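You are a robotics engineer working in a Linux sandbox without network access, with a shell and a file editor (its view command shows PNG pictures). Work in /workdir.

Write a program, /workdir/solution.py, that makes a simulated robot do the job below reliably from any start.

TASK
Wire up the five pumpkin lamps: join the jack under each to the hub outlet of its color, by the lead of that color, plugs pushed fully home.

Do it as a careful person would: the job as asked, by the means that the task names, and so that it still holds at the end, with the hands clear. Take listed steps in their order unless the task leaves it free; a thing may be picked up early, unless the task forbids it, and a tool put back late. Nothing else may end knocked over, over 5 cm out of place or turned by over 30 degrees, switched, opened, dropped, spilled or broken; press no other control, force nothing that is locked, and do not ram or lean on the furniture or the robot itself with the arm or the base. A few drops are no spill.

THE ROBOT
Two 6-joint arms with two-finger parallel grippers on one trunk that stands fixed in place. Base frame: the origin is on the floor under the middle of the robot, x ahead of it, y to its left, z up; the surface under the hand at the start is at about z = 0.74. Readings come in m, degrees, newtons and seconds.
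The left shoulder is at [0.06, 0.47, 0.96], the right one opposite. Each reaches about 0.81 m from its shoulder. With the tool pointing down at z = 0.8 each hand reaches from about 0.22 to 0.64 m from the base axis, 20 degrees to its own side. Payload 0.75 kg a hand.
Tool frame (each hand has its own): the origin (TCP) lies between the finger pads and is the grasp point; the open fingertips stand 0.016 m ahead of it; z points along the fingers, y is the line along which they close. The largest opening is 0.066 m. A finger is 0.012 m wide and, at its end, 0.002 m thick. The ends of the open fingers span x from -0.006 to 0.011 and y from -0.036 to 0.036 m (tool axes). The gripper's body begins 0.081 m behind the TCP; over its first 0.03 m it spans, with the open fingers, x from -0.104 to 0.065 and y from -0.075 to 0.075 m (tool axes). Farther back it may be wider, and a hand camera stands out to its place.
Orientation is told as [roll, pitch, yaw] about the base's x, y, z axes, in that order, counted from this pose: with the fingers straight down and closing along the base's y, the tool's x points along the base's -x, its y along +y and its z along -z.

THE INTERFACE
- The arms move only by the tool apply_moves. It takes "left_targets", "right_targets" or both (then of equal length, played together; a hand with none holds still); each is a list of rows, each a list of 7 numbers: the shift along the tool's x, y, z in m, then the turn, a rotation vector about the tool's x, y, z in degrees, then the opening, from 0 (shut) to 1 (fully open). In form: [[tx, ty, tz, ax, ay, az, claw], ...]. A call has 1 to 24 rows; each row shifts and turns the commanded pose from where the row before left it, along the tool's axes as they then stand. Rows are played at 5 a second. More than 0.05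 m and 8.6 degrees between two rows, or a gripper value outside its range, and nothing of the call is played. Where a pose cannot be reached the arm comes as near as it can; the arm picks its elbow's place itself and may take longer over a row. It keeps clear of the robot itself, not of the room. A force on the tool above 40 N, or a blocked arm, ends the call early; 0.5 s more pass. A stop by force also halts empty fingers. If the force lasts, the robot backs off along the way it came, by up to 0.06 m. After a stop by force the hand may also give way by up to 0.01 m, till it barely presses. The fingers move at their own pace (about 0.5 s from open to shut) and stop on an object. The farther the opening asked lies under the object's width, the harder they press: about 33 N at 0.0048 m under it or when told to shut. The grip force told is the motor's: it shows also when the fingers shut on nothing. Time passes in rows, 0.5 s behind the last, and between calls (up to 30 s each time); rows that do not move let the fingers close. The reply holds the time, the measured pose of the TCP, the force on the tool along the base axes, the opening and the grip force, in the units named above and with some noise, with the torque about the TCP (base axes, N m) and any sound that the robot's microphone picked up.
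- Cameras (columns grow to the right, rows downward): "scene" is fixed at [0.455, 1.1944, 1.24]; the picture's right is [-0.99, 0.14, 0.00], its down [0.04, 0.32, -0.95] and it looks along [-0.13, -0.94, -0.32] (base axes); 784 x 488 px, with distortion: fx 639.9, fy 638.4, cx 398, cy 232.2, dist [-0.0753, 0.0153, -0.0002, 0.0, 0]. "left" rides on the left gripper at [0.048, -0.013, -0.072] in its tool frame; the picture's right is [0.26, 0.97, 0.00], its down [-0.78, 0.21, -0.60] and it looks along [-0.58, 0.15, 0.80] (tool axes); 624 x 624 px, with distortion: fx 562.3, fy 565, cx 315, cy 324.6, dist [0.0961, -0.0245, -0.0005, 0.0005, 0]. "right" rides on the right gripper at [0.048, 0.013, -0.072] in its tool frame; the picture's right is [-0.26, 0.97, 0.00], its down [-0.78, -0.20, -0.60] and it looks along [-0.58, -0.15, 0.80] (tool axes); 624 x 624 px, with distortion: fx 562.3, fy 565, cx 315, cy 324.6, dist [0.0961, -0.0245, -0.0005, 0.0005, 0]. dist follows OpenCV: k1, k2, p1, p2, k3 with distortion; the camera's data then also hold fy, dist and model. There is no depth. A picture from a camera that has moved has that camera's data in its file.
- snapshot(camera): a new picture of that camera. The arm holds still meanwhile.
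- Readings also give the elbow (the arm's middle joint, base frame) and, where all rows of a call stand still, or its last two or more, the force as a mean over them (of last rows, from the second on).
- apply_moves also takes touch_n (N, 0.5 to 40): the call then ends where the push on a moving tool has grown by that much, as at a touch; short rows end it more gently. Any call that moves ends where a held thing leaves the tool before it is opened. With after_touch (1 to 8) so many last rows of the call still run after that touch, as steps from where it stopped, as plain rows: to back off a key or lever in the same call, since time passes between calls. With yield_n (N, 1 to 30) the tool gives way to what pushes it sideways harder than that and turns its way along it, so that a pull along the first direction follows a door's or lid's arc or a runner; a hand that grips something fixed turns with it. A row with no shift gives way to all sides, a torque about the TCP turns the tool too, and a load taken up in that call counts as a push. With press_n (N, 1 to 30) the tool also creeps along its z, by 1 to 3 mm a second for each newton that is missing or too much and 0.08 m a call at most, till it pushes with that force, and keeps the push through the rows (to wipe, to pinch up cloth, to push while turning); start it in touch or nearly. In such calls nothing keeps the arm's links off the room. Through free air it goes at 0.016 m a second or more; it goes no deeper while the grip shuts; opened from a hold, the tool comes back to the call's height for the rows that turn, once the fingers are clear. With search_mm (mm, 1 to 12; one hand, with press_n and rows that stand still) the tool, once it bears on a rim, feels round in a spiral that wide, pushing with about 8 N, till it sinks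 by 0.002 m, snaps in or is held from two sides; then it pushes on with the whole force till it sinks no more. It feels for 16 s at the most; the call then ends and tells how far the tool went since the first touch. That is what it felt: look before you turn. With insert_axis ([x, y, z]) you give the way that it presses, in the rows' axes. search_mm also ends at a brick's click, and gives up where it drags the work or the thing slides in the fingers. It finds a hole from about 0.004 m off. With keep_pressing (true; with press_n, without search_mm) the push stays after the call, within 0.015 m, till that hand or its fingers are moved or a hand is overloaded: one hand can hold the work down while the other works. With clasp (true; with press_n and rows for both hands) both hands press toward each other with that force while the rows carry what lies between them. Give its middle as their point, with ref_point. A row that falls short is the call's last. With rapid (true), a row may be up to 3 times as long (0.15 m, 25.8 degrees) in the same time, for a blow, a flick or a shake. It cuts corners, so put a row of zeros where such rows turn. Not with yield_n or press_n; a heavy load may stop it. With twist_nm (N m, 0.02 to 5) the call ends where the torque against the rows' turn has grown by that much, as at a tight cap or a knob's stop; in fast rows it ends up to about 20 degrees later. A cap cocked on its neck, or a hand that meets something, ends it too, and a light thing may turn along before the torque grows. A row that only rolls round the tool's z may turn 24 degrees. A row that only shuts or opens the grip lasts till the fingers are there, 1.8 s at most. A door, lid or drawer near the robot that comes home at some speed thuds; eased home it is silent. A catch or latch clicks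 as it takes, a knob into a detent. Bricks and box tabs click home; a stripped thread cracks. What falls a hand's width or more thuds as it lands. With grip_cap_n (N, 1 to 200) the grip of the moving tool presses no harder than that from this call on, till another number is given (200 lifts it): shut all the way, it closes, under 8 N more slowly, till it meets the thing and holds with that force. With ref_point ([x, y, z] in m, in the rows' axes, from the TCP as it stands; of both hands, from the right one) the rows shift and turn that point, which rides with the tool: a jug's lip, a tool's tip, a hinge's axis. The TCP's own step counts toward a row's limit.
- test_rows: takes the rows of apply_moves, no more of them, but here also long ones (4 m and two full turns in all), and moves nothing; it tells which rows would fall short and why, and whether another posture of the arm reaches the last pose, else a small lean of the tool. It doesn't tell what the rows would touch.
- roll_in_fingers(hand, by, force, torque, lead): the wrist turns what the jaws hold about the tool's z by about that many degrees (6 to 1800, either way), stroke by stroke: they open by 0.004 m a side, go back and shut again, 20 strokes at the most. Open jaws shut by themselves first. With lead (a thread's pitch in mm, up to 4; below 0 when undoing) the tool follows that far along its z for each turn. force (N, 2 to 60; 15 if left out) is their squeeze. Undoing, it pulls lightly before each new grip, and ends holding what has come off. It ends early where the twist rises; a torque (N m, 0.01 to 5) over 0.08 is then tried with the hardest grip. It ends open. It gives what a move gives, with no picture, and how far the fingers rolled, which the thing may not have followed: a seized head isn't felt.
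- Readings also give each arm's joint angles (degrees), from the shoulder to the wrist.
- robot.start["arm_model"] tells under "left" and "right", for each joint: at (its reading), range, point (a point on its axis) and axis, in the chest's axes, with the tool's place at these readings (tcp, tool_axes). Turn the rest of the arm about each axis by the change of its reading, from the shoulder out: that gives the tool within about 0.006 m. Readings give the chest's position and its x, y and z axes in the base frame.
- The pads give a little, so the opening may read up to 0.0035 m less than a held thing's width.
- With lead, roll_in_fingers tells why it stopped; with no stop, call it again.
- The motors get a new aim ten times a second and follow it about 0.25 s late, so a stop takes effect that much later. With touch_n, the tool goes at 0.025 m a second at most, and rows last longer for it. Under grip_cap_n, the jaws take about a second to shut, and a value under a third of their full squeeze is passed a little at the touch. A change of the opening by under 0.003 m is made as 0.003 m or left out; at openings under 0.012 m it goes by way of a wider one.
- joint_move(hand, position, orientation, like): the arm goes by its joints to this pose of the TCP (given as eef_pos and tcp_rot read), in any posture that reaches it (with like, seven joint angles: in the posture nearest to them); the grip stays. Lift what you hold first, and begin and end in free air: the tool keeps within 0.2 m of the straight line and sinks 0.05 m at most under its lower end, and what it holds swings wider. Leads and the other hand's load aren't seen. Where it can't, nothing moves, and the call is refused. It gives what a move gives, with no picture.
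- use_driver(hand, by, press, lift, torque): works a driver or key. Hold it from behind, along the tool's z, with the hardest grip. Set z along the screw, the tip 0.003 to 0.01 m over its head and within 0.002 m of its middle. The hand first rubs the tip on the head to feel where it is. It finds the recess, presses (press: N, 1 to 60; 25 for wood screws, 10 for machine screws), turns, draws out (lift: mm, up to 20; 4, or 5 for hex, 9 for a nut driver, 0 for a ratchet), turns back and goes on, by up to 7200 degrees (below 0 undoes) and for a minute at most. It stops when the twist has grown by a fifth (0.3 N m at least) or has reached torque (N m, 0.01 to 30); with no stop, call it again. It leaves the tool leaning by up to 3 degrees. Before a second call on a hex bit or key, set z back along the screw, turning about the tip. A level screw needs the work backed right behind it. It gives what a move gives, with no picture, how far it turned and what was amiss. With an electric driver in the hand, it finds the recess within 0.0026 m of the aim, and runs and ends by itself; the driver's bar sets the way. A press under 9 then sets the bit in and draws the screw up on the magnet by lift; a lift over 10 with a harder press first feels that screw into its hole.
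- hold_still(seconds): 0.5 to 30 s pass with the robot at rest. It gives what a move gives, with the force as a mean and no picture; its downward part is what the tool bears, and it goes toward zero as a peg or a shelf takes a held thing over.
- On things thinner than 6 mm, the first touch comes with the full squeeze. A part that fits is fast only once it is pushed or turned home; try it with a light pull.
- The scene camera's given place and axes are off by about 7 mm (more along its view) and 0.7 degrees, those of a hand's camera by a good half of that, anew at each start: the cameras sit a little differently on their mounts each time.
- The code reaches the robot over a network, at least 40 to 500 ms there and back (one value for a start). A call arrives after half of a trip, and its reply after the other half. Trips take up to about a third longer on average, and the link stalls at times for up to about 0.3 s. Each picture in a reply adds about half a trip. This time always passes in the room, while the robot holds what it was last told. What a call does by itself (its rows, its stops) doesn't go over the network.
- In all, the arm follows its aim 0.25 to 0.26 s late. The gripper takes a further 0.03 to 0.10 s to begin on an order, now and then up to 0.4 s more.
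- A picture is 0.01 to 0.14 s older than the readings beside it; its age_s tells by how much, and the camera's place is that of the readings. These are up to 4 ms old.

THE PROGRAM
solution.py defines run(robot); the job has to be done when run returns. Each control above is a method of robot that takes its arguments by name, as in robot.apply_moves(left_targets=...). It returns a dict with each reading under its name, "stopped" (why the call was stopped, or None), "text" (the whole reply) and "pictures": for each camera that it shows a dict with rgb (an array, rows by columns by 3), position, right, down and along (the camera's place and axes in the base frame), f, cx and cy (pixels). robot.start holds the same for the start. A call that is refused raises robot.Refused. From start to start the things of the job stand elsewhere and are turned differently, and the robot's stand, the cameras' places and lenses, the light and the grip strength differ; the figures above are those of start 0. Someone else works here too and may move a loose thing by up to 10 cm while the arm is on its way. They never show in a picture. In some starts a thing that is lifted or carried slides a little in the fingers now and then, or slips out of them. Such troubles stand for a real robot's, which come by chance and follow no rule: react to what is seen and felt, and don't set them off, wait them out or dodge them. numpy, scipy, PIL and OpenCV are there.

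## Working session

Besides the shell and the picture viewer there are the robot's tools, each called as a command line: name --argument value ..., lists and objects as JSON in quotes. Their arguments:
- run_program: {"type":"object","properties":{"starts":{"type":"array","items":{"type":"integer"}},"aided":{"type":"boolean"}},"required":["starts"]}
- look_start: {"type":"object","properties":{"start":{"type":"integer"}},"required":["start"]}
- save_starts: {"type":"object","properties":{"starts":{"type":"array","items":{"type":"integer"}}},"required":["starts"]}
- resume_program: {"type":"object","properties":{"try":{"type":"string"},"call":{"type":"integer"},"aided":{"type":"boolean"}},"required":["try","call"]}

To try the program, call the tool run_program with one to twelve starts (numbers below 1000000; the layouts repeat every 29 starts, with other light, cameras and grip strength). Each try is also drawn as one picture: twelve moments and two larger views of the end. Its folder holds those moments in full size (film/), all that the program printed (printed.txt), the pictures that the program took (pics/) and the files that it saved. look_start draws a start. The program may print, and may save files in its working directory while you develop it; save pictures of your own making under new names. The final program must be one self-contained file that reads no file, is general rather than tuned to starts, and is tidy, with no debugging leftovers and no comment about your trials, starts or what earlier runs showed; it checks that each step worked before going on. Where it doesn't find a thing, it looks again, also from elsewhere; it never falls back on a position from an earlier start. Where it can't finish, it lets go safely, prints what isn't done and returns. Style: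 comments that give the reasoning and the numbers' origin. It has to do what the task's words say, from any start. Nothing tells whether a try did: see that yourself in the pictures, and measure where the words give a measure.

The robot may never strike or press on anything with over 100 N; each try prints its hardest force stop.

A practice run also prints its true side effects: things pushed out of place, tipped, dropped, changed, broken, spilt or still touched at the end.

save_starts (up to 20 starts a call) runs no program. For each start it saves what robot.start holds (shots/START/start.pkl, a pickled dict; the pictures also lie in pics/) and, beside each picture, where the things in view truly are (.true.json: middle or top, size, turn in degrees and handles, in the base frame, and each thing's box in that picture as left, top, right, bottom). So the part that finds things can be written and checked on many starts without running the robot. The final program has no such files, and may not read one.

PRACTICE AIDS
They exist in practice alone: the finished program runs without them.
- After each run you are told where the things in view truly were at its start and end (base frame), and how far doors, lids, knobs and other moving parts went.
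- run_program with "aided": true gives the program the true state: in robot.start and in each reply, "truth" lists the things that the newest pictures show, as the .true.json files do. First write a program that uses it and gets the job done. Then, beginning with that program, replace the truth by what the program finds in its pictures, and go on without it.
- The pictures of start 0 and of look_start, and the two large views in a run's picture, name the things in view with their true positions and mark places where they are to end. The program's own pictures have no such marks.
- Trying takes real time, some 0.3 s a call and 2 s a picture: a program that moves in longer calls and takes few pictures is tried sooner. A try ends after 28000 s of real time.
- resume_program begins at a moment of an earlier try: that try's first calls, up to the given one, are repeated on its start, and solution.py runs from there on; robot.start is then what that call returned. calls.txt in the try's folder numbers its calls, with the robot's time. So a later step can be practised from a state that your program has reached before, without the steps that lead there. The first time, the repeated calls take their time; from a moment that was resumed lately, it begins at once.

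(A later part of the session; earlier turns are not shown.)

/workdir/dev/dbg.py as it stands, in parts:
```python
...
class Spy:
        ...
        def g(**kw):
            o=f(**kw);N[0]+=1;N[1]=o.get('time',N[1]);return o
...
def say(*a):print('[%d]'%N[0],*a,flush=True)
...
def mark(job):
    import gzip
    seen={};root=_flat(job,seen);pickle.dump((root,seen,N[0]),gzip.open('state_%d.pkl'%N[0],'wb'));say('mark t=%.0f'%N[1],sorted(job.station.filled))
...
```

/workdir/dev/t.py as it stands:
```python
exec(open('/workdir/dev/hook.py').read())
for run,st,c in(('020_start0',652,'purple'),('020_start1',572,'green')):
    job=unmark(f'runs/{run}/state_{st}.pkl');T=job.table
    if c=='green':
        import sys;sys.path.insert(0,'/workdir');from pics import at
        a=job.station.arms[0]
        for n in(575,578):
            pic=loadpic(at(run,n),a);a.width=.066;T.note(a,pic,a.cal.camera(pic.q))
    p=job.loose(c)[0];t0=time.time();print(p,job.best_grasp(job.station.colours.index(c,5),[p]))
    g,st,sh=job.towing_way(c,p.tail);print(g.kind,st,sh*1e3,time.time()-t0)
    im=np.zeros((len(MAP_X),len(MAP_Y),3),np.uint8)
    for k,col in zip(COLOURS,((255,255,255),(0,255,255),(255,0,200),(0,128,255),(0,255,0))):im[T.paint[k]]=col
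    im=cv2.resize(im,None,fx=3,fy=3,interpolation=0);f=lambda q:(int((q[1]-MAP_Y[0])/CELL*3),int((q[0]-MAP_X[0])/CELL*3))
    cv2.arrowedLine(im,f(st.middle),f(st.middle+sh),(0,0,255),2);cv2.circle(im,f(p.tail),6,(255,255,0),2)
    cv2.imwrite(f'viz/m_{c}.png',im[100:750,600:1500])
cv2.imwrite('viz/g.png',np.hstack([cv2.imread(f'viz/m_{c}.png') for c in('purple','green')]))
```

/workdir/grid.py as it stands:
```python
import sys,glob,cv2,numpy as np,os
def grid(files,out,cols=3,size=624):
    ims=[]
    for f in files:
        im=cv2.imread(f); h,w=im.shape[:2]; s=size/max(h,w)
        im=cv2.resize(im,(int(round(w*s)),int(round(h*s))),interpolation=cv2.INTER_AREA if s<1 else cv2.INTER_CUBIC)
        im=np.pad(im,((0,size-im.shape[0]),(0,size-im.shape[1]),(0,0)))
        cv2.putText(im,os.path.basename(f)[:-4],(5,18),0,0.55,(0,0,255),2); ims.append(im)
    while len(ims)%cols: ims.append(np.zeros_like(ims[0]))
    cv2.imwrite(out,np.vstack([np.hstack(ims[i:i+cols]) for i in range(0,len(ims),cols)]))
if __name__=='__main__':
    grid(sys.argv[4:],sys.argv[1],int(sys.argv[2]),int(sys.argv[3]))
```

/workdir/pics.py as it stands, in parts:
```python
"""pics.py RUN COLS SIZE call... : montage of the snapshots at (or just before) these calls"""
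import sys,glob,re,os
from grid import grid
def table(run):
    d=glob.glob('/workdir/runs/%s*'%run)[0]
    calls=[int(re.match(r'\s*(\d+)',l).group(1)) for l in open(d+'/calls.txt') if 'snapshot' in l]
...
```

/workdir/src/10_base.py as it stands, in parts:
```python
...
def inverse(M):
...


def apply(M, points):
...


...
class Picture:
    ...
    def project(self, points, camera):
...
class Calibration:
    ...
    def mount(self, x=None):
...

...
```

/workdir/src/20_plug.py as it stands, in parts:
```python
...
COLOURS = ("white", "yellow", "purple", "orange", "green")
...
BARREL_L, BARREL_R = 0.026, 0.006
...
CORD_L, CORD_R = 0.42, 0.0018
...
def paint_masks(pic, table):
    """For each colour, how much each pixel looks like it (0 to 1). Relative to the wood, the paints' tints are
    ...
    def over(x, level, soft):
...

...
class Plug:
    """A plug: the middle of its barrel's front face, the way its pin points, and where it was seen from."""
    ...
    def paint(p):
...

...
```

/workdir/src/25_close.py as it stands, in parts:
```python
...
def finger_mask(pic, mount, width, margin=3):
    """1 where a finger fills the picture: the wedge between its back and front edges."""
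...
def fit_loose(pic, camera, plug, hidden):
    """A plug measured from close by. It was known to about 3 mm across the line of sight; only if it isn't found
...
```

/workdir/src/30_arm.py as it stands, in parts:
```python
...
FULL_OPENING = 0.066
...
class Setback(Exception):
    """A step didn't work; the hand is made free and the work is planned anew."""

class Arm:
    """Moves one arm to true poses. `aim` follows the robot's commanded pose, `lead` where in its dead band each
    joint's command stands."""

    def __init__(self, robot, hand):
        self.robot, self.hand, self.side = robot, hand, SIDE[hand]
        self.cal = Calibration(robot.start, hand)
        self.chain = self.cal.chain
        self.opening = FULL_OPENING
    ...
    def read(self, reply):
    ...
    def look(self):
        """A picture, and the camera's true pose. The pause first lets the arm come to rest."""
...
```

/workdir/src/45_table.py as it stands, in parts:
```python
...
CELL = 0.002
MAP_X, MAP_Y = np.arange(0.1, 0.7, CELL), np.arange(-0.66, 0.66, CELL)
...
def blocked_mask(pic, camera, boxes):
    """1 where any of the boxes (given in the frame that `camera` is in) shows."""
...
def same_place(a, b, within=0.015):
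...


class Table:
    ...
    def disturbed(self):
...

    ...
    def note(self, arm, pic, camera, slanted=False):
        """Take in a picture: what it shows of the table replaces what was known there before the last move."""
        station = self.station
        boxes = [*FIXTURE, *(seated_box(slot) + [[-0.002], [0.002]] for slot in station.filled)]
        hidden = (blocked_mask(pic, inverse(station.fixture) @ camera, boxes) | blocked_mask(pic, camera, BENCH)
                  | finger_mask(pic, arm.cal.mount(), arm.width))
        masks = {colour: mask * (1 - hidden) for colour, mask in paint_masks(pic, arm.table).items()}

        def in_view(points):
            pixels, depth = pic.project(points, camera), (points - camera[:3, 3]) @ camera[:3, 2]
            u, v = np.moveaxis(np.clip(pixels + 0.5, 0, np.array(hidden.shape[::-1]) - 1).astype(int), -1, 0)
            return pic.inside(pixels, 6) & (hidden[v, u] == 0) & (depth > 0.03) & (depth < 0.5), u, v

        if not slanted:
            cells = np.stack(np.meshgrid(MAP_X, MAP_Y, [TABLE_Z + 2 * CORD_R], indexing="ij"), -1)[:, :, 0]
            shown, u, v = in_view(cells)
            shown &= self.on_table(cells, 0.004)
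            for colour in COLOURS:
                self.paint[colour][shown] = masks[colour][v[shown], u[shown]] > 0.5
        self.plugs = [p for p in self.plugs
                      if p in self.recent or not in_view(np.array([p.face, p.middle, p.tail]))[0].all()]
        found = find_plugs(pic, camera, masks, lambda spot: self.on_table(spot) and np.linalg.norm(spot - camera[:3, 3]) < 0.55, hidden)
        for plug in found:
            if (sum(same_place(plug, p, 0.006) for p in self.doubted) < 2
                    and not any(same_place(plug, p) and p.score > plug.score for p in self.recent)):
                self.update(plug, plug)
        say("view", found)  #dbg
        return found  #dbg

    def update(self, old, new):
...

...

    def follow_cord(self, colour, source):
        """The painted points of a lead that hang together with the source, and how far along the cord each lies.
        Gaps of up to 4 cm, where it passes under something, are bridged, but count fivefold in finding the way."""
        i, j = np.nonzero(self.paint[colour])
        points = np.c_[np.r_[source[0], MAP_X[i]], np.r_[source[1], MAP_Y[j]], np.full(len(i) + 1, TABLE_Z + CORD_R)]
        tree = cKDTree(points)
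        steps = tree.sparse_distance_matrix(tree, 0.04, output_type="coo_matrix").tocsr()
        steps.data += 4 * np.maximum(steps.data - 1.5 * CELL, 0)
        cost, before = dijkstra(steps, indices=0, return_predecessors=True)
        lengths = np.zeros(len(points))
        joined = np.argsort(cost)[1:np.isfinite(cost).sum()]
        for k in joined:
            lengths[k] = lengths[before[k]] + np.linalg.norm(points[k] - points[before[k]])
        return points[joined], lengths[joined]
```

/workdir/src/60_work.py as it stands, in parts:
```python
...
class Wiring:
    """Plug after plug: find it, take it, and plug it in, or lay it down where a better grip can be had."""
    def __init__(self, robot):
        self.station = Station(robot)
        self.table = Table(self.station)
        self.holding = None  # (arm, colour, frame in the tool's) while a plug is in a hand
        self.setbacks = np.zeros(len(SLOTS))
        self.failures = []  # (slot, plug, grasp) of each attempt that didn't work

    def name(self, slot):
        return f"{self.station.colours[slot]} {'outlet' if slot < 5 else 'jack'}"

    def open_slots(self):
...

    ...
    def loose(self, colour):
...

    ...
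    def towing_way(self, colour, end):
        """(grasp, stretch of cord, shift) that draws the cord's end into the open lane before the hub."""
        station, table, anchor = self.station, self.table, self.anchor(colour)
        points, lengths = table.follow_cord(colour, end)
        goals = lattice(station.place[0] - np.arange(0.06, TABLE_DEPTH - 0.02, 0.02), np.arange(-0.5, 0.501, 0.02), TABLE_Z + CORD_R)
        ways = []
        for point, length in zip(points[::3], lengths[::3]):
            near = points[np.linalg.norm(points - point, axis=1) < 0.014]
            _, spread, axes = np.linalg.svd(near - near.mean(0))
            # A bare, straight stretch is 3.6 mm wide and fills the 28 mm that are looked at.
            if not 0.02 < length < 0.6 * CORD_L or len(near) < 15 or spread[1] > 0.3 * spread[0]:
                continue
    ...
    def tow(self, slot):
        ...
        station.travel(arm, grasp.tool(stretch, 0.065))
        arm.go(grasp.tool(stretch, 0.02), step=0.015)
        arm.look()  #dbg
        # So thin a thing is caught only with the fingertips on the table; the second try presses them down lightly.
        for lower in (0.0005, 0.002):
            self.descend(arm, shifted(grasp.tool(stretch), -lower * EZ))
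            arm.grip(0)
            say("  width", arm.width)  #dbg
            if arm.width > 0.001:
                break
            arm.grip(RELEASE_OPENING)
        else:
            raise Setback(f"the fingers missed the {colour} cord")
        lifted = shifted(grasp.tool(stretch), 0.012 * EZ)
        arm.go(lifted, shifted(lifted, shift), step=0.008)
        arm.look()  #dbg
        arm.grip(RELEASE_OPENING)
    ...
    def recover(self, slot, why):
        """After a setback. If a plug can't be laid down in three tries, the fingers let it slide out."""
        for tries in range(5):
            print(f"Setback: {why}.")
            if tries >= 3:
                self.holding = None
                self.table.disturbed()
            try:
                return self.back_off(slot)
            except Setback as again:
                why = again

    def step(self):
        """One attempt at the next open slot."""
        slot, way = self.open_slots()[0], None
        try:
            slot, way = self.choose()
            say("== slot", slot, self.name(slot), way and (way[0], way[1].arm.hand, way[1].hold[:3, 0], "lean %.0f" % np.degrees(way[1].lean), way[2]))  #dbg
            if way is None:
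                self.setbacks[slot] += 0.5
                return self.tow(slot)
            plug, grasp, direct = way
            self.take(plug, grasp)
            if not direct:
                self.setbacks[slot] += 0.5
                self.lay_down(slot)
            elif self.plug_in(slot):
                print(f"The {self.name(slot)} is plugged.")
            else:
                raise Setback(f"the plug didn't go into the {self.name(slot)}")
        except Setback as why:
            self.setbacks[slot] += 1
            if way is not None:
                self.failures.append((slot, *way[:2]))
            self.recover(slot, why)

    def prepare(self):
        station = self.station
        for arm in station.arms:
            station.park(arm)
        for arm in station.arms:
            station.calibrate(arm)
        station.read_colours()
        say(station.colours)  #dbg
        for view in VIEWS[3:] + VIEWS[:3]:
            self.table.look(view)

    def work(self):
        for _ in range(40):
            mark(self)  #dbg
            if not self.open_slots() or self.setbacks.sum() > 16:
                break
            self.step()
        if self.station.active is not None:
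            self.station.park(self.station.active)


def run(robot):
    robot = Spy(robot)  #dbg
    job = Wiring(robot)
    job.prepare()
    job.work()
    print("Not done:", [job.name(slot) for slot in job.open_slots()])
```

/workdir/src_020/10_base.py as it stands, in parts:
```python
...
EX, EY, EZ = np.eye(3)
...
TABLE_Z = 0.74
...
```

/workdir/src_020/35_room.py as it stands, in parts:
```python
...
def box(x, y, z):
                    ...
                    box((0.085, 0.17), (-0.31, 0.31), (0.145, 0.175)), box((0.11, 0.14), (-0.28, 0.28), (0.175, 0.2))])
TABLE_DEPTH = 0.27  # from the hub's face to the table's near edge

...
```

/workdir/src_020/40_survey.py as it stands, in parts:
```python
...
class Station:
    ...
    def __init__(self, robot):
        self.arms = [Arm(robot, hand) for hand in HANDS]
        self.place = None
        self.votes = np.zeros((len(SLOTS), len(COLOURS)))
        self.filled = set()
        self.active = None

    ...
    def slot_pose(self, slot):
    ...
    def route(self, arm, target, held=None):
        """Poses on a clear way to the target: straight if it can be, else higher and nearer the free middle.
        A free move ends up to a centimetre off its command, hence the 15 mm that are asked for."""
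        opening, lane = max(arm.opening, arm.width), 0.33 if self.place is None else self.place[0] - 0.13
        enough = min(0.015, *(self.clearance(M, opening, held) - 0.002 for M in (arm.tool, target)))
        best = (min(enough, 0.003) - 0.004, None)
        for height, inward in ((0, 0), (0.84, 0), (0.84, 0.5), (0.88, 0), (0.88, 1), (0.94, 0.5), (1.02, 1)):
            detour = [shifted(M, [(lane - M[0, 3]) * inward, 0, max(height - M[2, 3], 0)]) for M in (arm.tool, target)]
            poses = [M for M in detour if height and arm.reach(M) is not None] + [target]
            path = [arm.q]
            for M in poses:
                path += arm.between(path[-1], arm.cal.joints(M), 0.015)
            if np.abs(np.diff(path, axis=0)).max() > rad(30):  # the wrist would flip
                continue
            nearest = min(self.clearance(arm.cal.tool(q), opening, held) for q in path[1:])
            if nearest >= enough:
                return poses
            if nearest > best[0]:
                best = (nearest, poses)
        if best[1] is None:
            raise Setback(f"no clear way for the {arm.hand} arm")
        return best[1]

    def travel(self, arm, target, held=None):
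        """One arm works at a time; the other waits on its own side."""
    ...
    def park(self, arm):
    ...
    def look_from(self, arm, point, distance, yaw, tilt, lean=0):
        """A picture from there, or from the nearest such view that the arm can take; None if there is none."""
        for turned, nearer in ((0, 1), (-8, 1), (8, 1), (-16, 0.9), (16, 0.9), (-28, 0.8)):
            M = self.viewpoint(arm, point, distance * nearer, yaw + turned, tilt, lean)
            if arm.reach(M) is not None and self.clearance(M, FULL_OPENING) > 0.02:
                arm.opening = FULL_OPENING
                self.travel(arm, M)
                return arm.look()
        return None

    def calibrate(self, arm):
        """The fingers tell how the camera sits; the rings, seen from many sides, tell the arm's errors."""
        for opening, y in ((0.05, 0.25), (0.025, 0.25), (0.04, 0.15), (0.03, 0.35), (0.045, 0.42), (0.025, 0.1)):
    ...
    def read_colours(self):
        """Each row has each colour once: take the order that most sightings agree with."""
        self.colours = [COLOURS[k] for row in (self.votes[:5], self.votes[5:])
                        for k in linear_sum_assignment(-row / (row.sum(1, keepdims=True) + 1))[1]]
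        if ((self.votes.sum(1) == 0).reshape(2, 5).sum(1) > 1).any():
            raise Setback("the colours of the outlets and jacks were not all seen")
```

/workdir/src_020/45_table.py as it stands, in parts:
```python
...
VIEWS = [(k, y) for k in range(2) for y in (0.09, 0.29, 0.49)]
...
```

View /workdir/viz/g.png

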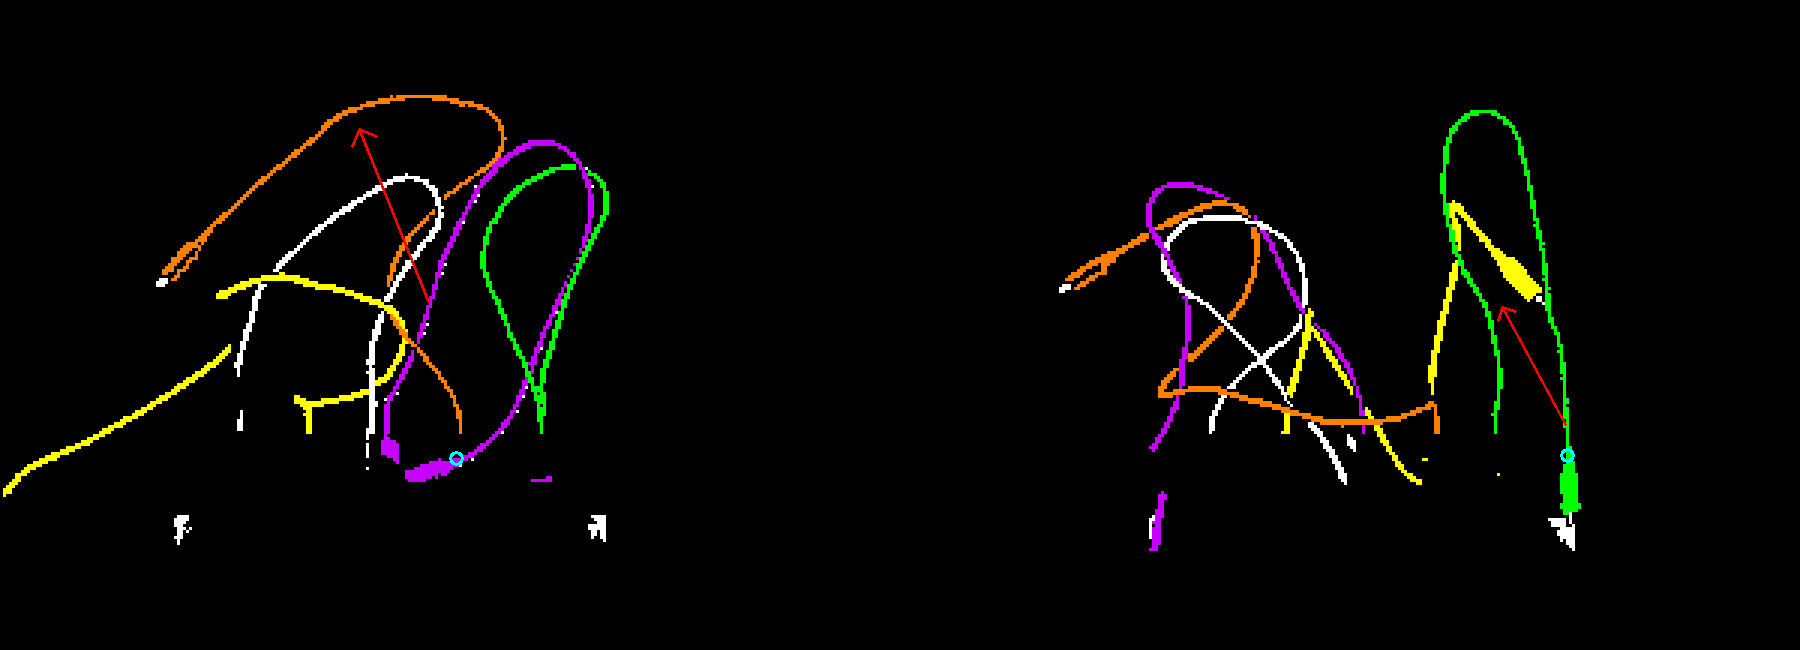

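```bash
cd /workdir && python3 - <<'E'
p='src/45_table.py';s=open(p).read()
a=s.index('    def follow_cord')
s=s[:a]+'''    def follow_cord(self, colour, start, other_end=None):
        """The painted points of a cord that hang together with `start` more closely than with its other end, and
        how far along the cord each lies. Gaps of up to 4 cm, where it passes under something, are bridged, but
        count fivefold in finding the way."""
        i, j = np.nonzero(self.paint[colour])
        points = np.c_[MAP_X[i], MAP_Y[j]]
        for plug in self.plugs:
            points = points[np.linalg.norm(points - plug.face[:2], axis=1) > BARREL_L] if plug.colour == colour else points
        ends = [end[:2] for end in (start, other_end) if end is not None]
        points = np.vstack([*ends, points])
        tree = cKDTree(points)
        steps = tree.sparse_distance_matrix(tree, 0.04, output_type="coo_matrix").tocsr()
        steps.data += 4 * np.maximum(steps.data - 1.5 * CELL, 0)
        cost, before, source = dijkstra(steps, indices=range(len(ends)), return_predecessors=True, min_only=True)
        joined = [k for k in np.argsort(cost) if source[k] == 0 and k > 0]
        lengths = np.zeros(len(points))
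        for k in joined:
            lengths[k] = lengths[before[k]] + np.linalg.norm(points[k] - points[before[k]])
        return np.c_[points, np.full(len(points), TABLE_Z + CORD_R)][joined], lengths[joined]
'''
s=s.replace('''        masks = {colour: mask * (1 - hidden) for colour, mask in paint_masks(pic, arm.table).items()}
''','''        masks = {colour: mask * (1 - hidden) for colour, mask in paint_masks(pic, arm.table).items()}
        masks["white"] *= 1 - blocked_mask(pic, inverse(station.fixture) @ camera, TABS)
''')
open(p,'w').write(s)
p='src/35_room.py';s=open(p).read()
s=s.replace("TABLE_DEPTH =",'''# The bright metal tabs by which hub and riser are screwed down.
TABS = np.array([box(x, sorted(side * np.array(y)), (-0.03, -0.027)) for side in (-1, 1)
                 for x, y in (((0.018, 0.042), (0.122, 0.15)), ((0.115, 0.145), (0.34, 0.37)))])
TABLE_DEPTH =''')
open(p,'w').write(s)
p='src/60_work.py';s=open(p).read()
s=s.replace("table.follow_cord(colour, end)","table.follow_cord(colour, end, anchor)")
open(p,'w').write(s)
E
python3 dev/t.py && python3 build.py runs/020_start0/state_652.pkl 'job.table.doubted=[]
job.work()
for arm in job.station.arms:
    for y in (0.02,0.2):
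        job.station.look_from(arm,apply(job.station.fixture,[0.1,y*arm.side,0.11]),0.3,0,20)'
```

```text
p(485.4,11.0,746.0,-69,0|0.97) None
('left', np.float64(0.0), False) p(360.2,113.7,741.8,157,0|1.00) [-98.5  32.    0. ] 2.0847578048706055
[572] view [y(364.6,162.9,746.2,31,1|0.91), g(507.3,186.9,746.1,2,0|0.61)]
[572] view [y(362.1,161.6,746.0,41,-1|0.98), g(506.6,186.4,746.1,2,0|0.98)]
g(506.6,186.4,746.1,2,0|0.98) None
('left', np.float64(-0.3490658503988659), False) g(435.2,182.5,741.8,-176,-0|1.00) [-75.5 -44.    0. ] 0.2869410514831543
```

resume_program --try "020_start0" --call 652

```text
start 0: the program ran to its end; ended at 1170 s after 160 calls; force stops 0; side effects: none; picture: runs/021_start0/film.png
truly, at the start (base frame, m): orange lead middle [0.238, -0.27, 0.744]; orange lead plug middle [0.244, -0.417, 0.746], turned -1.0 degrees; orange lead plug middle [0.289, -0.402, 0.746], turned 4.0 degrees; green lead middle [0.464, 0.297, 0.742]; green lead plug middle [0.419, 0.17, 0.746], turned -22.0 degrees; green lead plug middle [0.455, 0.15, 0.746], turned 147.0 degrees; white lead middle [0.252, -0.269, 0.743]; white lead plug middle [0.281, -0.134, 0.746], turned -23.0 degrees; white lead plug middle [0.314, -0.135, 0.746], turned 159.0 degrees; purple lead middle [0.475, 0.151, 0.743]; purple lead plug middle [0.43, 0.025, 0.746], turned 148.0 degrees; purple lead plug middle [0.466, 0.005, 0.746], turned 148.0 degrees; yellow lead middle [0.339, 0.246, 0.742]; yellow lead plug middle [0.266, 0.372, 0.746], turned -163.0 degrees; yellow lead plug middle [0.305, 0.387, 0.746], turned -162.0 degrees; battery hub switch middle [0.523, -0.096, 0.802], slid to 0.012 (shut 0.0, open 0.012)
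truly, at the end (base frame, m): orange lead middle [0.4, 0.123, 0.78]; orange lead plug middle [0.536, 0.26, 0.824], turned -92.0 degrees; orange lead plug middle [0.476, 0.047, 0.77], turned -89.0 degrees; green lead middle [0.379, 0.086, 0.767]; green lead plug middle [0.476, 0.096, 0.77], turned 90.0 degrees; green lead plug middle [0.536, 0.13, 0.824], turned 95.0 degrees; white lead middle [0.378, -0.029, 0.763]; white lead plug middle [0.536, 0.0, 0.823], turned 70.0 degrees; white lead plug middle [0.476, -0.096, 0.77], turned -72.0 degrees; purple lead middle [0.397, -0.019, 0.769]; purple lead plug middle [0.476, 0.0, 0.77], turned 91.0 degrees; purple lead plug middle [0.536, -0.13, 0.823], turned -113.0 degrees; yellow lead middle [0.418, -0.108, 0.779]; yellow lead plug middle [0.536, -0.26, 0.824], turned -86.0 degrees; yellow lead plug middle [0.476, -0.048, 0.77], turned -90.0 degrees; battery hub switch middle [0.523, -0.096, 0.802], slid to 0.012 (shut 0.0, open 0.012)
truly, parts that move: battery hub switch slides from 0 (shut) to 12 (open) mm: 12 at the start, 12 to 12 on the way, 12 at the end
0.7 0. ] 8.8 [-14.6  -7.7   3.9] 0.0109
[746]    push [ 1.1  0.7 -0.1] 7.9 [-13.7  -7.9   3. ] 0.0109
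[747]    push [ 2.3  0.5 -0. ] 5.2 [-11.   -4.4   3.5] 0.0109
[748]    push [ 2.4  0.6 -0. ] 10.5 [-16.3  -8.    5. ] 0.0109
[749]    push [2.6 0.6 0. ] 9.5 [-15.3  -6.3   3.7] 0.0109
[750]    push [ 2.9  0.7 -0. ] 11.6 [-17.4  -6.8   3.9] 0.0109
[751]    push [ 3.4  0.8 -0.1] 14.2 [-20.   -7.3   3. ] 0.0109
[752]    push [ 3.7  0.7 -0.1] 18.4 [-24.2 -10.7   5. ] 0.0109
[753]    push [ 4.1  0.9 -0.1] 22.3 [-28.1 -11.8   5.1] 0.0109
[754]   !! ['heard: snap']
[754]    end [7.9 0.9 0.7] True [-19.6  -7.8  -0.2]
The purple jack is plugged.
[757] mark t=1093 [0, 1, 2, 3, 4, 5, 6, 7, 8]
[760] view [o(363.9,-165.9,746.0,-29,-0|1.00)]
[760] == slot 9 orange jack (o(363.9,-165.9,746.0,-29,-0|1.00), 'left', array([-0.8,  0. ,  0.6]), 'lean -15', True)
[765]   seen o(362.9,-164.9,747.0,-29,-0|0.99) was o(363.9,-165.9,746.0,-29,-0|1.00) orange
[768]   down [ 0.5 -0.1 -0.3] [ 3.2 -7.6  1. ]
[769]   down [0.8 1.2 0.2] [-0.5  2.8 -0.4]
[770]   width 0.0109
[773]   held [-0.3  0.1 -1.9] [0.  0.5 1. ] bite 3.3 score 0.95 w 0.0109
[777]   held [-1.3  0.  -1.4] [0.  1.  0.8] bite 3.9 score 0.95 w 0.0109
[777]   rings [-0.4 -0.1  0.1] [ 0  0  0  0  0  0  0  0  0 55] lean 7 [ 35.9  23.5 110.  -54.1  30.6  72.4]
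[778]    line [-7.2 -0.1 -1.8]
[779]    line [-6.6 -0.5 -0.2]
[779]    push [-6.6 -0.5 -0.2] 0.0 [-4.6  2.   0.8] 0.0109
[780]    push [-6.2  0.6 -0.4] 0.5 [-5.1  3.5  1.8] 0.0109
[781]    push [-4.8 -0.7  0.6] 0.3 [-4.9  2.1  1.2] 0.0109
[782]    push [-3.   1.1  0.2] 0.3 [-4.9  2.6  1.6] 0.0109
[783]    push [-2.2  0.7 -1. ] 0.3 [-4.9  1.9  0.8] 0.0109
[784]    push [-0.6 -0.7  0.4] 0.6 [-5.2  1.7  0.9] 0.0109
[785]    push [-0.4 -0.5  0.1] 2.0 [-6.6  3.3  2.6] 0.0109
[786]    push [-0.1 -0.5  0. ] 2.9 [-7.5  3.9  2.3] 0.0109
[787]    push [ 1.5 -0.3 -0.1] 4.2 [-8.8  3.7  1.1] 0.0109
[788]    push [ 1.9 -0.4 -0.1] 5.4 [-10.    4.3   2.8] 0.0109
[789]    push [ 2.4 -0.3 -0.2] 4.7 [-9.3  2.6  3.3] 0.0109
[790]    push [ 2.6 -0.3 -0.2] 9.3 [-13.9   5.5   2. ] 0.0109
[791]    push [ 3.7 -0.4 -0. ] 10.4 [-15.    6.    1.9] 0.0109
[792]    push [ 4.7 -0.4 -0.1] 12.2 [-16.8   5.6   2.7] 0.0109
[793]    push [ 5.1 -0.2 -0.3] 12.3 [-16.9   4.8   4. ] 0.0109
[794]    push [ 5.4 -0.2 -0.4] 14.4 [-19.    5.7   4.9] 0.0109
[795]   !! ['heard: snap']
[795]    end [ 8.7 -0.4 -0.1] True [-14.2   3.7  -1.1]
The orange jack is plugged.
[798] mark t=1152 [0, 1, 2, 3, 4, 5, 6, 7, 8, 9]
```

```bash
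cd /workdir && grep -v "   push\|   line" runs/021_start0/printed.txt | cut -c1-200 | head -40; python3 - <<'E'
from pics import table
from grid import grid
t=table('021_start0');print(list(t));c=list(t)
grid([t[k] for k in c[6:9]+c[-4:]+c[9:10]],'viz/g.png',4,460)
E
```

```text
[652] mark t=0 [0, 1, 2, 3, 4, 5, 7, 8]
[655] view [p(485.2,10.7,746.0,-69,0|0.72)]
[658] view []
[661] view []
[665] view [o(350.6,-150.7,746.0,-43,0|1.00), p(486.6,9.4,746.0,-68,0|0.68)]
[668] view [o(351.2,-150.2,746.0,-43,0|0.90)]
[671] view []
[671] == slot 6 purple jack None
[671]   tow [478.5  24.  746. ] p(369.5,106.8,741.8,156,0|1.00) [-128.5   -2.     0. ] ('left', np.float64(0.0), False)
[681]   down [ 0.8 -0.1 -0.5] [ 5.1 -4.4  0.5]
[682]   width 0.0012
[687] mark t=984 [0, 1, 2, 3, 4, 5, 7, 8]
[691] view [p(392.7,51.1,746.0,-69,-1|0.85)]
[695] view [o(363.7,-165.9,746.0,-29,-0|1.00), p(393.4,49.4,747.2,-70,-45|0.63)]
[695] == slot 6 purple jack (p(392.7,51.1,746.0,-69,-1|0.85), 'left', array([-1. ,  0. ,  0.3]), 'lean 0', np.False_)
[700]   seen p(392.6,49.8,746.3,-69,0|0.91) was p(392.7,51.1,746.0,-69,-1|0.85) purple
[703]   down [-1.7 -0.5 -1.2] [-1.2 -1.1  3.5]
[704]   width 0.0109
[705]   spot p(391.5,-60.0,746.0,-40,0|1.00) 0.9391395380878094
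[709]   down [ 0.   0.1 -0.2] [ 1.1 -2.3  1. ]
[711] mark t=1031 [0, 1, 2, 3, 4, 5, 7, 8]
[715] view [o(364.0,-166.1,746.0,-29,-0|1.00), p(385.6,-74.0,746.0,-72,-1|0.94)]
[715] == slot 6 purple jack (p(385.6,-74.0,746.0,-72,-1|0.94), 'right', array([-0.8,  0. ,  0.6]), 'lean 15', True)
[719]   seen p(384.6,-71.9,746.9,-77,-14|0.93) was p(385.6,-74.0,746.0,-72,-1|0.94) purple
[722]   seen p(385.0,-71.9,747.7,-77,-15|0.93) was p(384.6,-71.9,746.9,-77,-14|0.93) purple
[724]   down [ 0.3 -0.9  0.4] [-3.9 -7.3  1.7]
[725]   down [ 0.5 -0.   0.2] [-0.7 -3.   0.6]
[726]   width 0.0109
[729]   held [-1.   0.2 -0.5] [ 0.  -0.8 -0.1] bite 4.3 score 0.96 w 0.0109
[733]   held [-2.4  0.4  0.1] [ 0.  -0.5 -0.5] bite 5.0 score 0.88 w 0.0109
[733]   rings [ 0.1  0.8 -1. ] [ 0  0  0  0  0  0 26  0  0  0] lean 0 [ 45.5  33.6  90.3 -38.7  38.1  72.6]
[754]   !! ['heard: snap']
[754]    end [7.9 0.9 0.7] True [-19.6  -7.8  -0.2]
The purple jack is plugged.
[757] mark t=1093 [0, 1, 2, 3, 4, 5, 6, 7, 8]
[760] view [o(363.9,-165.9,746.0,-29,-0|1.00)]
[760] == slot 9 orange jack (o(363.9,-165.9,746.0,-29,-0|1.00), 'left', array([-0.8,  0. ,  0.6]), 'lean -15', True)
[765]   seen o(362.9,-164.9,747.0,-29,-0|0.99) was o(363.9,-165.9,746.0,-29,-0|1.00) orange
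[768]   down [ 0.5 -0.1 -0.3] [ 3.2 -7.6  1. ]
[769]   down [0.8 1.2 0.2] [-0.5  2.8 -0.4]
[652, 655, 658, 661, 665, 668, 671, 677, 685, 691, 695, 700, 715, 719, 722, 729, 733, 760, 765, 773, 777, 802, 805, 809, 812]
```

View /workdir/viz/g.png

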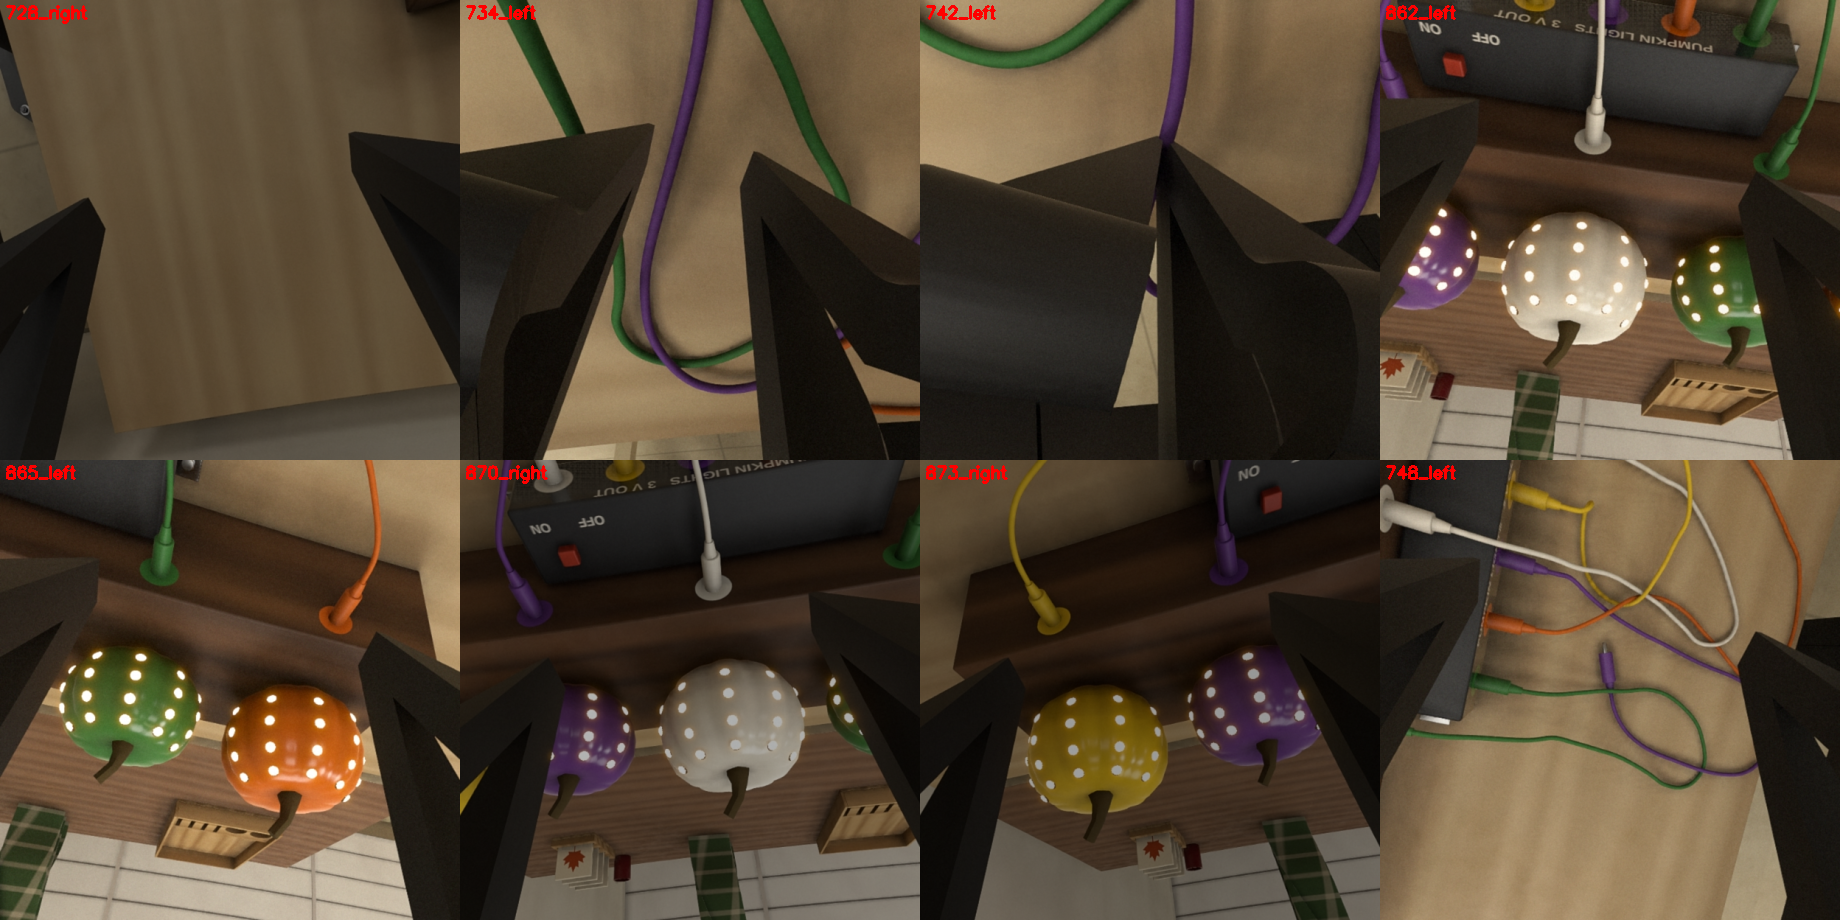

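```bash
cd /workdir && python3 - <<'E'
p='src/25_close.py';s=open(p).read()
s+='''

PUMPKIN_MIDDLE, PUMPKIN_R = np.array([0.068, 0, 0.072]), 0.048  # from its jack; the radius is that of its height


def glows(pic, camera, middle):
    """A pumpkin's holes are lighter than its skin when it is lit, else darker. Gloss makes a few light spots too."""
    scale = pic.K[0, 0] / np.linalg.norm(middle - camera[:3, 3])
    centre, smooth = pic.project(middle, camera), cv2.GaussianBlur(pic.rgb, (0, 0), 1.2)

    def spots(channel, test):
        skin = cv2.medianBlur(np.uint8(channel), 2 * int(0.008 * scale) + 1)
        _, _, stats, places = cv2.connectedComponentsWithStats(np.uint8(test((channel + 5) / (skin + 5.0))))
        size, fill = np.sqrt(stats[:, 4]) / scale, stats[:, 4] / (stats[:, 2] * stats[:, 3] + 1)
        return ((size > 0.003) & (size < 0.009) & (fill > 0.55) & (np.linalg.norm(places - centre, axis=1) < PUMPKIN_R * scale)).sum()

    light, dark = spots(smooth.min(2), lambda ratio: ratio > 1.12), spots(smooth.max(2), lambda ratio: ratio < 0.6)
    say("  lamp", light, dark)  #dbg
    return light >= 4 and dark <= 2
'''
open(p,'w').write(s)

p='src/40_survey.py';s=open(p).read()
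s=s.replace('''                arm.opening = FULL_OPENING
                self.travel(arm, M)
                return arm.look()
''','''                arm.opening = FULL_OPENING
                try:
                    self.travel(arm, M)
                except NoWay:
                    continue
                return arm.look()
''')
s=s.replace('raise Setback(f"no clear way','raise NoWay(f"no clear way')
open(p,'w').write(s)
p='src/30_arm.py';s=open(p).read()
s=s.replace('''class Arm:''','''class NoWay(Setback):
    """A move wasn't begun, as it would come too near something."""


TROUBLES = (Setback, ValueError, cv2.error)  # the last two come from a fit that a picture gives no hold


class Arm:''')
open(p,'w').write(s)

p='src/60_work.py';s=open(p).read()
s=s.replace("if arm.width > 0.001:","if arm.width > 0.0006:")
s=s.replace("except Setback as again:","except TROUBLES as again:").replace("except Setback as why:","except TROUBLES as why:")
a=s.index('    def prepare(self):')
s=s[:a]+'''    def prepare(self):
        """Measure the arms and the fixture, and look the table over."""
        station = self.station
        for arm in station.arms:
            station.park(arm)
        for arm in station.arms:
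            station.calibrate(arm)
        station.read_colours()
        say(station.colours)  #dbg
        for view in VIEWS[3:] + VIEWS[:3]:
            self.table.look(view)

    def views_of(self, point, ways):
        """Pictures of the point, as (arm, picture, camera): by the arm on its side first, then by the other."""
        for arm in sorted(self.station.arms, key=lambda arm: -arm.side * point[1]):
            for way in ways:
                seen = self.station.look_from(arm, point, *way)
                if seen is not None:
                    yield (arm, *seen)

    def lit(self, jack):
        middle = apply(self.station.slot_pose(jack), PUMPKIN_MIDDLE)
        return any(glows(pic, camera, middle) for _, pic, camera in self.views_of(middle, [(0.3, 0, 20), (0.28, 25, 25)]))

    def inspect(self, slot):
        """Open the slot again unless its plug is seen flush with the panel. One that isn't caught stands 4 mm out."""
        jack = self.station.slot_pose(slot)
        expected = Plug(self.station.colours[slot], apply(jack, -0.003 * EX), jack[:3, 0])
        for arm, pic, camera in self.views_of(expected.middle, [(0.2, 0, 0), (0.2, 30, 20)]):
            plug = fit_loose(pic, camera, expected, finger_mask(pic, arm.cal.mount(), arm.width))
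            say("  inspect", slot, plug, apply(inverse(jack), plug.face) * 1e3)  #dbg
            if plug.score > 0.65 and same_place(plug, expected):
                if apply(inverse(jack), plug.face)[0] > -0.003:
                    return
                self.table.update(plug, plug)
                break
        print(f"The {self.name(slot)} has come loose.")
        self.station.filled.discard(slot)

    def check(self):
        """A later pull on a cord may have undone earlier work. The hub is switched on, so a lamp glows once both
        of its plugs are home; where one stays dark, they are looked at."""
        station = self.station
        self.table.disturbed()
        self.dark = []
        for jack in range(5, 10):
            outlet = station.colours.index(station.colours[jack])
            if {jack, outlet} <= station.filled and not self.lit(jack):
                self.dark.append(station.colours[jack])
                self.inspect(outlet)
                self.inspect(jack)

    def work(self):
        """A clean run takes ten attempts and a few to lay plugs down; the limits leave room for three times that."""
        for _ in range(3):
            while self.open_slots() and self.setbacks.sum() < 20:
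                mark(self)  #dbg
                self.step()
            mark(self)  #dbg
            self.check()
            if not self.dark or not self.open_slots():
                break

    def finish(self):
        """Empty hands, well away from the work, and a word on how it stands."""
        for arm in sorted(self.station.arms, key=lambda arm: arm is not self.station.active):
            try:
                self.station.park(arm)
            except TROUBLES as why:
                self.recover(0, why)
        if self.station.colours is None:
            print("Not done: no lead is plugged in.")
        elif self.open_slots() or self.dark:
            print("Not done:", ", ".join([f"the {self.name(slot)} is empty" for slot in self.open_slots()]
                                         + [f"the {colour} lamp was not seen to glow" for colour in self.dark]) + ".")
        else:
            print("All five lamps are wired up and glow.")


def run(robot):
    robot = Spy(robot)  #dbg
    job = Wiring(robot)
    for _ in range(3):
        try:
            if job.station.colours is None:
                job.prepare()
            job.work()
            break
        except TROUBLES as why:
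            job.recover(0, why)
    job.finish()
'''
s=s.replace('''        self.failures = []  # (slot, plug, grasp) of each attempt that didn't work
''','''        self.failures = []  # (slot, plug, grasp) of each attempt that didn't work
        self.dark = []
''')
open(p,'w').write(s)
p='src/40_survey.py';s=open(p).read()
s=s.replace("        self.place = None\n","        self.place = self.colours = None\n")
a=s.index("        self.colours = [COLOURS[k]")
s=s[:a]+'''        if ((self.votes.sum(1) == 0).reshape(2, 5).sum(1) > 1).any():
            raise Setback("the colours of the outlets and jacks were not all seen")
        self.colours = [COLOURS[k] for row in (self.votes[:5], self.votes[5:])
                        for k in linear_sum_assignment(-row / (row.sum(1, keepdims=True) + 1))[1]]
'''
open(p,'w').write(s)
E
python3 build.py runs/020_start1/state_572.pkl 'job.table.doubted=[];job.dark=[]
for j in range(5,10):say("lit",j,job.lit(j))
a=job.station.active;a.grip(0);say("empty",a.width);a.grip(.066)
job.work()
job.station.filled.discard(4);J=job.station.slot_pose(4);p=Plug("green",J[:3,3],J[:3,0]);w=job.best_grasp(4,[p]);say(w)
try:
    job.take(*w[:2]);say("took",w[1].arm.force);job.lay_down(4)
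except Setback as why:job.recover(4,why)
job.station.filled.add(4);job.work();job.finish()'
```

```text
(no output)
```

resume_program --try "020_start1" --call 572

```text
start 1: the program ran to its end; ended at 1272 s after 373 calls; force stops 0; side effects: none; picture: runs/022_start1/film.png
truly, at the start (base frame, m): orange lead middle [0.301, -0.183, 0.742]; orange lead plug middle [0.275, -0.325, 0.746], turned 176.0 degrees; orange lead plug middle [0.317, -0.327, 0.746], turned 174.0 degrees; green lead middle [0.506, 0.347, 0.742]; green lead plug middle [0.442, 0.217, 0.746], turned -5.0 degrees; green lead plug middle [0.482, 0.204, 0.746], turned 156.0 degrees; white lead middle [0.461, -0.303, 0.742]; white lead plug middle [0.466, -0.159, 0.746], turned 11.0 degrees; white lead plug middle [0.507, -0.166, 0.746], turned 164.0 degrees; purple lead middle [0.338, 0.033, 0.742]; purple lead plug middle [0.345, -0.111, 0.746], turned -172.0 degrees; purple lead plug middle [0.386, -0.103, 0.746], turned -173.0 degrees; yellow lead middle [0.39, 0.261, 0.742]; yellow lead plug middle [0.377, 0.405, 0.746], turned 173.0 degrees; yellow lead plug middle [0.419, 0.403, 0.746], turned 173.0 degrees; battery hub switch middle [0.523, -0.046, 0.802], slid to 0.012 (shut 0.0, open 0.012)
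truly, at the end (base frame, m): orange lead middle [0.436, 0.155, 0.777]; orange lead plug middle [0.536, 0.31, 0.824], turned -88.0 degrees; orange lead plug middle [0.476, 0.097, 0.77], turned -87.0 degrees; green lead middle [0.416, 0.109, 0.775]; green lead plug middle [0.476, 0.146, 0.77], turned 87.0 degrees; green lead plug middle [0.536, 0.18, 0.823], turned 120.0 degrees; white lead middle [0.408, 0.059, 0.774]; white lead plug middle [0.476, -0.046, 0.77], turned -88.0 degrees; white lead plug middle [0.536, 0.05, 0.824], turned 85.0 degrees; purple lead middle [0.418, 0.028, 0.772]; purple lead plug middle [0.536, -0.08, 0.823], turned 99.0 degrees; purple lead plug middle [0.476, 0.05, 0.77], turned -102.0 degrees; yellow lead middle [0.451, -0.047, 0.791]; yellow lead plug middle [0.476, 0.002, 0.77], turned -85.0 degrees; yellow lead plug middle [0.536, -0.21, 0.824], turned -60.0 degrees; battery hub switch middle [0.523, -0.046, 0.802], slid to 0.012 (shut 0.0, open 0.012)
truly, parts that move: battery hub switch slides from 0 (shut) to 12 (open) mm: 12 at the start, 12 to 12 on the way, 12 at the end
 has come loose.
[876]   inspect 8 g(550.3,176.1,826.5,-0,1|0.98) [-2.2 -0.3  2.2]
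[879]   lamp 6 0
[879] mark t=1198 [0, 1, 2, 3, 5, 6, 7, 8, 9]
[882] view [g(413.5,263.2,746.1,69,0|1.00)]
[882] == slot 4 green outlet (g(413.5,263.2,746.1,69,0|1.00), 'left', array([-0.8,  0. ,  0.6]), 'lean 0', True)
[886]   seen g(413.1,260.6,746.4,69,0|1.00) was g(413.5,263.2,746.1,69,0|1.00) green
[889]   down [ 0.1 -0.3 -0.6] [-3.5  3.3  2. ]
[890]   width 0.011
[893]   held [ 1.2 -0.2  1.9] [ 0.  -1.2 -0.5] bite 6.6 score 0.96 w 0.0110
[897]   held [ 0.9 -0.   0.9] [0.  2.1 0.4] bite 6.5 score 0.89 w 0.0110
[897]   rings [-0.6  0.  -0.1] [ 0  0  0  4 70  0  0  0 28  0] lean 0 [ 51.9  35.3 102.7 -58.9  32.3  97.2]
[898]    line [-6.1 -0.2 -0.1]
[898]    push [-6.1 -0.2 -0.1] 0.0 [-3.5  4.   1.5] 0.011
[899]    push [-5.7 -0.6 -0.4] -0.4 [-3.1  3.7  2.5] 0.011
[900]    push [-4.6  0.3 -0.1] -0.8 [-2.7  3.5  0.9] 0.011
[901]    push [-2.7  1.1  0.2] 0.5 [-4.   4.4  2.1] 0.011
[902]    push [-1.4 -0.7 -1. ] -0.0 [-3.5  3.4  1.7] 0.011
[903]    push [-0.8 -1.3 -1.4] 0.6 [-4.1  3.1  3.1] 0.011
[904]    push [-0.8 -0.5 -1.6] 0.3 [-3.8  2.4  0.7] 0.011
[905]    push [-0.6 -0.6 -1.6] 2.4 [-5.9 -0.2  0.4] 0.011
[906]    push [-0.6 -0.6 -1.6] 2.9 [-6.4  2.   0.9] 0.011
[907]    push [-0.3 -0.4 -1.1] 1.9 [-5.4  1.3  0.1] 0.011
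[908]    push [-0.2 -0.6 -1.2] 1.4 [-4.9 -0.9 -1.6] 0.011
[909]    push [-0.1 -0.6 -1.2] 3.2 [-6.7  1.4 -0.8] 0.011
[910]    push [ 1.  -0.2 -0. ] -0.2 [-3.3 -3.9 -4.9] 0.011
[911]    push [ 1.3 -0.2 -0. ] 3.1 [-6.6 -0.8 -5. ] 0.011
[912]    push [ 1.3 -0.2 -0.1] 4.1 [-7.6  1.3 -5.4] 0.011
[913]    push [ 1.4 -0.2 -0.1] 4.5 [-8.  -2.9 -6.2] 0.011
[914]    push [ 1.4 -0.2 -0.1] 6.0 [-9.5  0.  -7. ] 0.011
[915]    push [ 1.5 -0.1 -0. ] 7.6 [-11.1   0.4  -5.7] 0.011
[916]    push [ 1.5 -0.2 -0. ] 6.3 [-9.8 -1.  -7.5] 0.011
[917]    push [2.4 0.1 0.2] 9.0 [-12.5   1.5  -7.5] 0.011
[918]    push [2.7 0.1 0.4] 10.1 [-13.6   2.4  -7.1] 0.011
[919]    push [3.6 0.  1.1] 12.2 [-15.7   3.4  -6.8] 0.011
[920]    push [ 3.9 -0.   1.4] 15.1 [-18.6   6.7  -5.7] 0.011
[921]    push [ 5.5 -0.4  1.9] 15.2 [-18.7   4.5  -4.4] 0.011
[922]    push [ 6.9 -0.1  2. ] 12.9 [-16.4   4.6  -3.7] 0.011
[923]   !! ['heard: snap']
[923]    end [ 8.5 -0.4  1.8] True [-20.9   6.5  -1.8]
The green outlet is plugged.
[926] mark t=1250 [0, 1, 2, 3, 4, 5, 6, 7, 8, 9]
[930]   lamp 10 0
[933]   lamp 9 1
[937]   lamp 10 0
[940]   lamp 18 0
[943]   lamp 9 0
All five lamps are wired up and glow.
```

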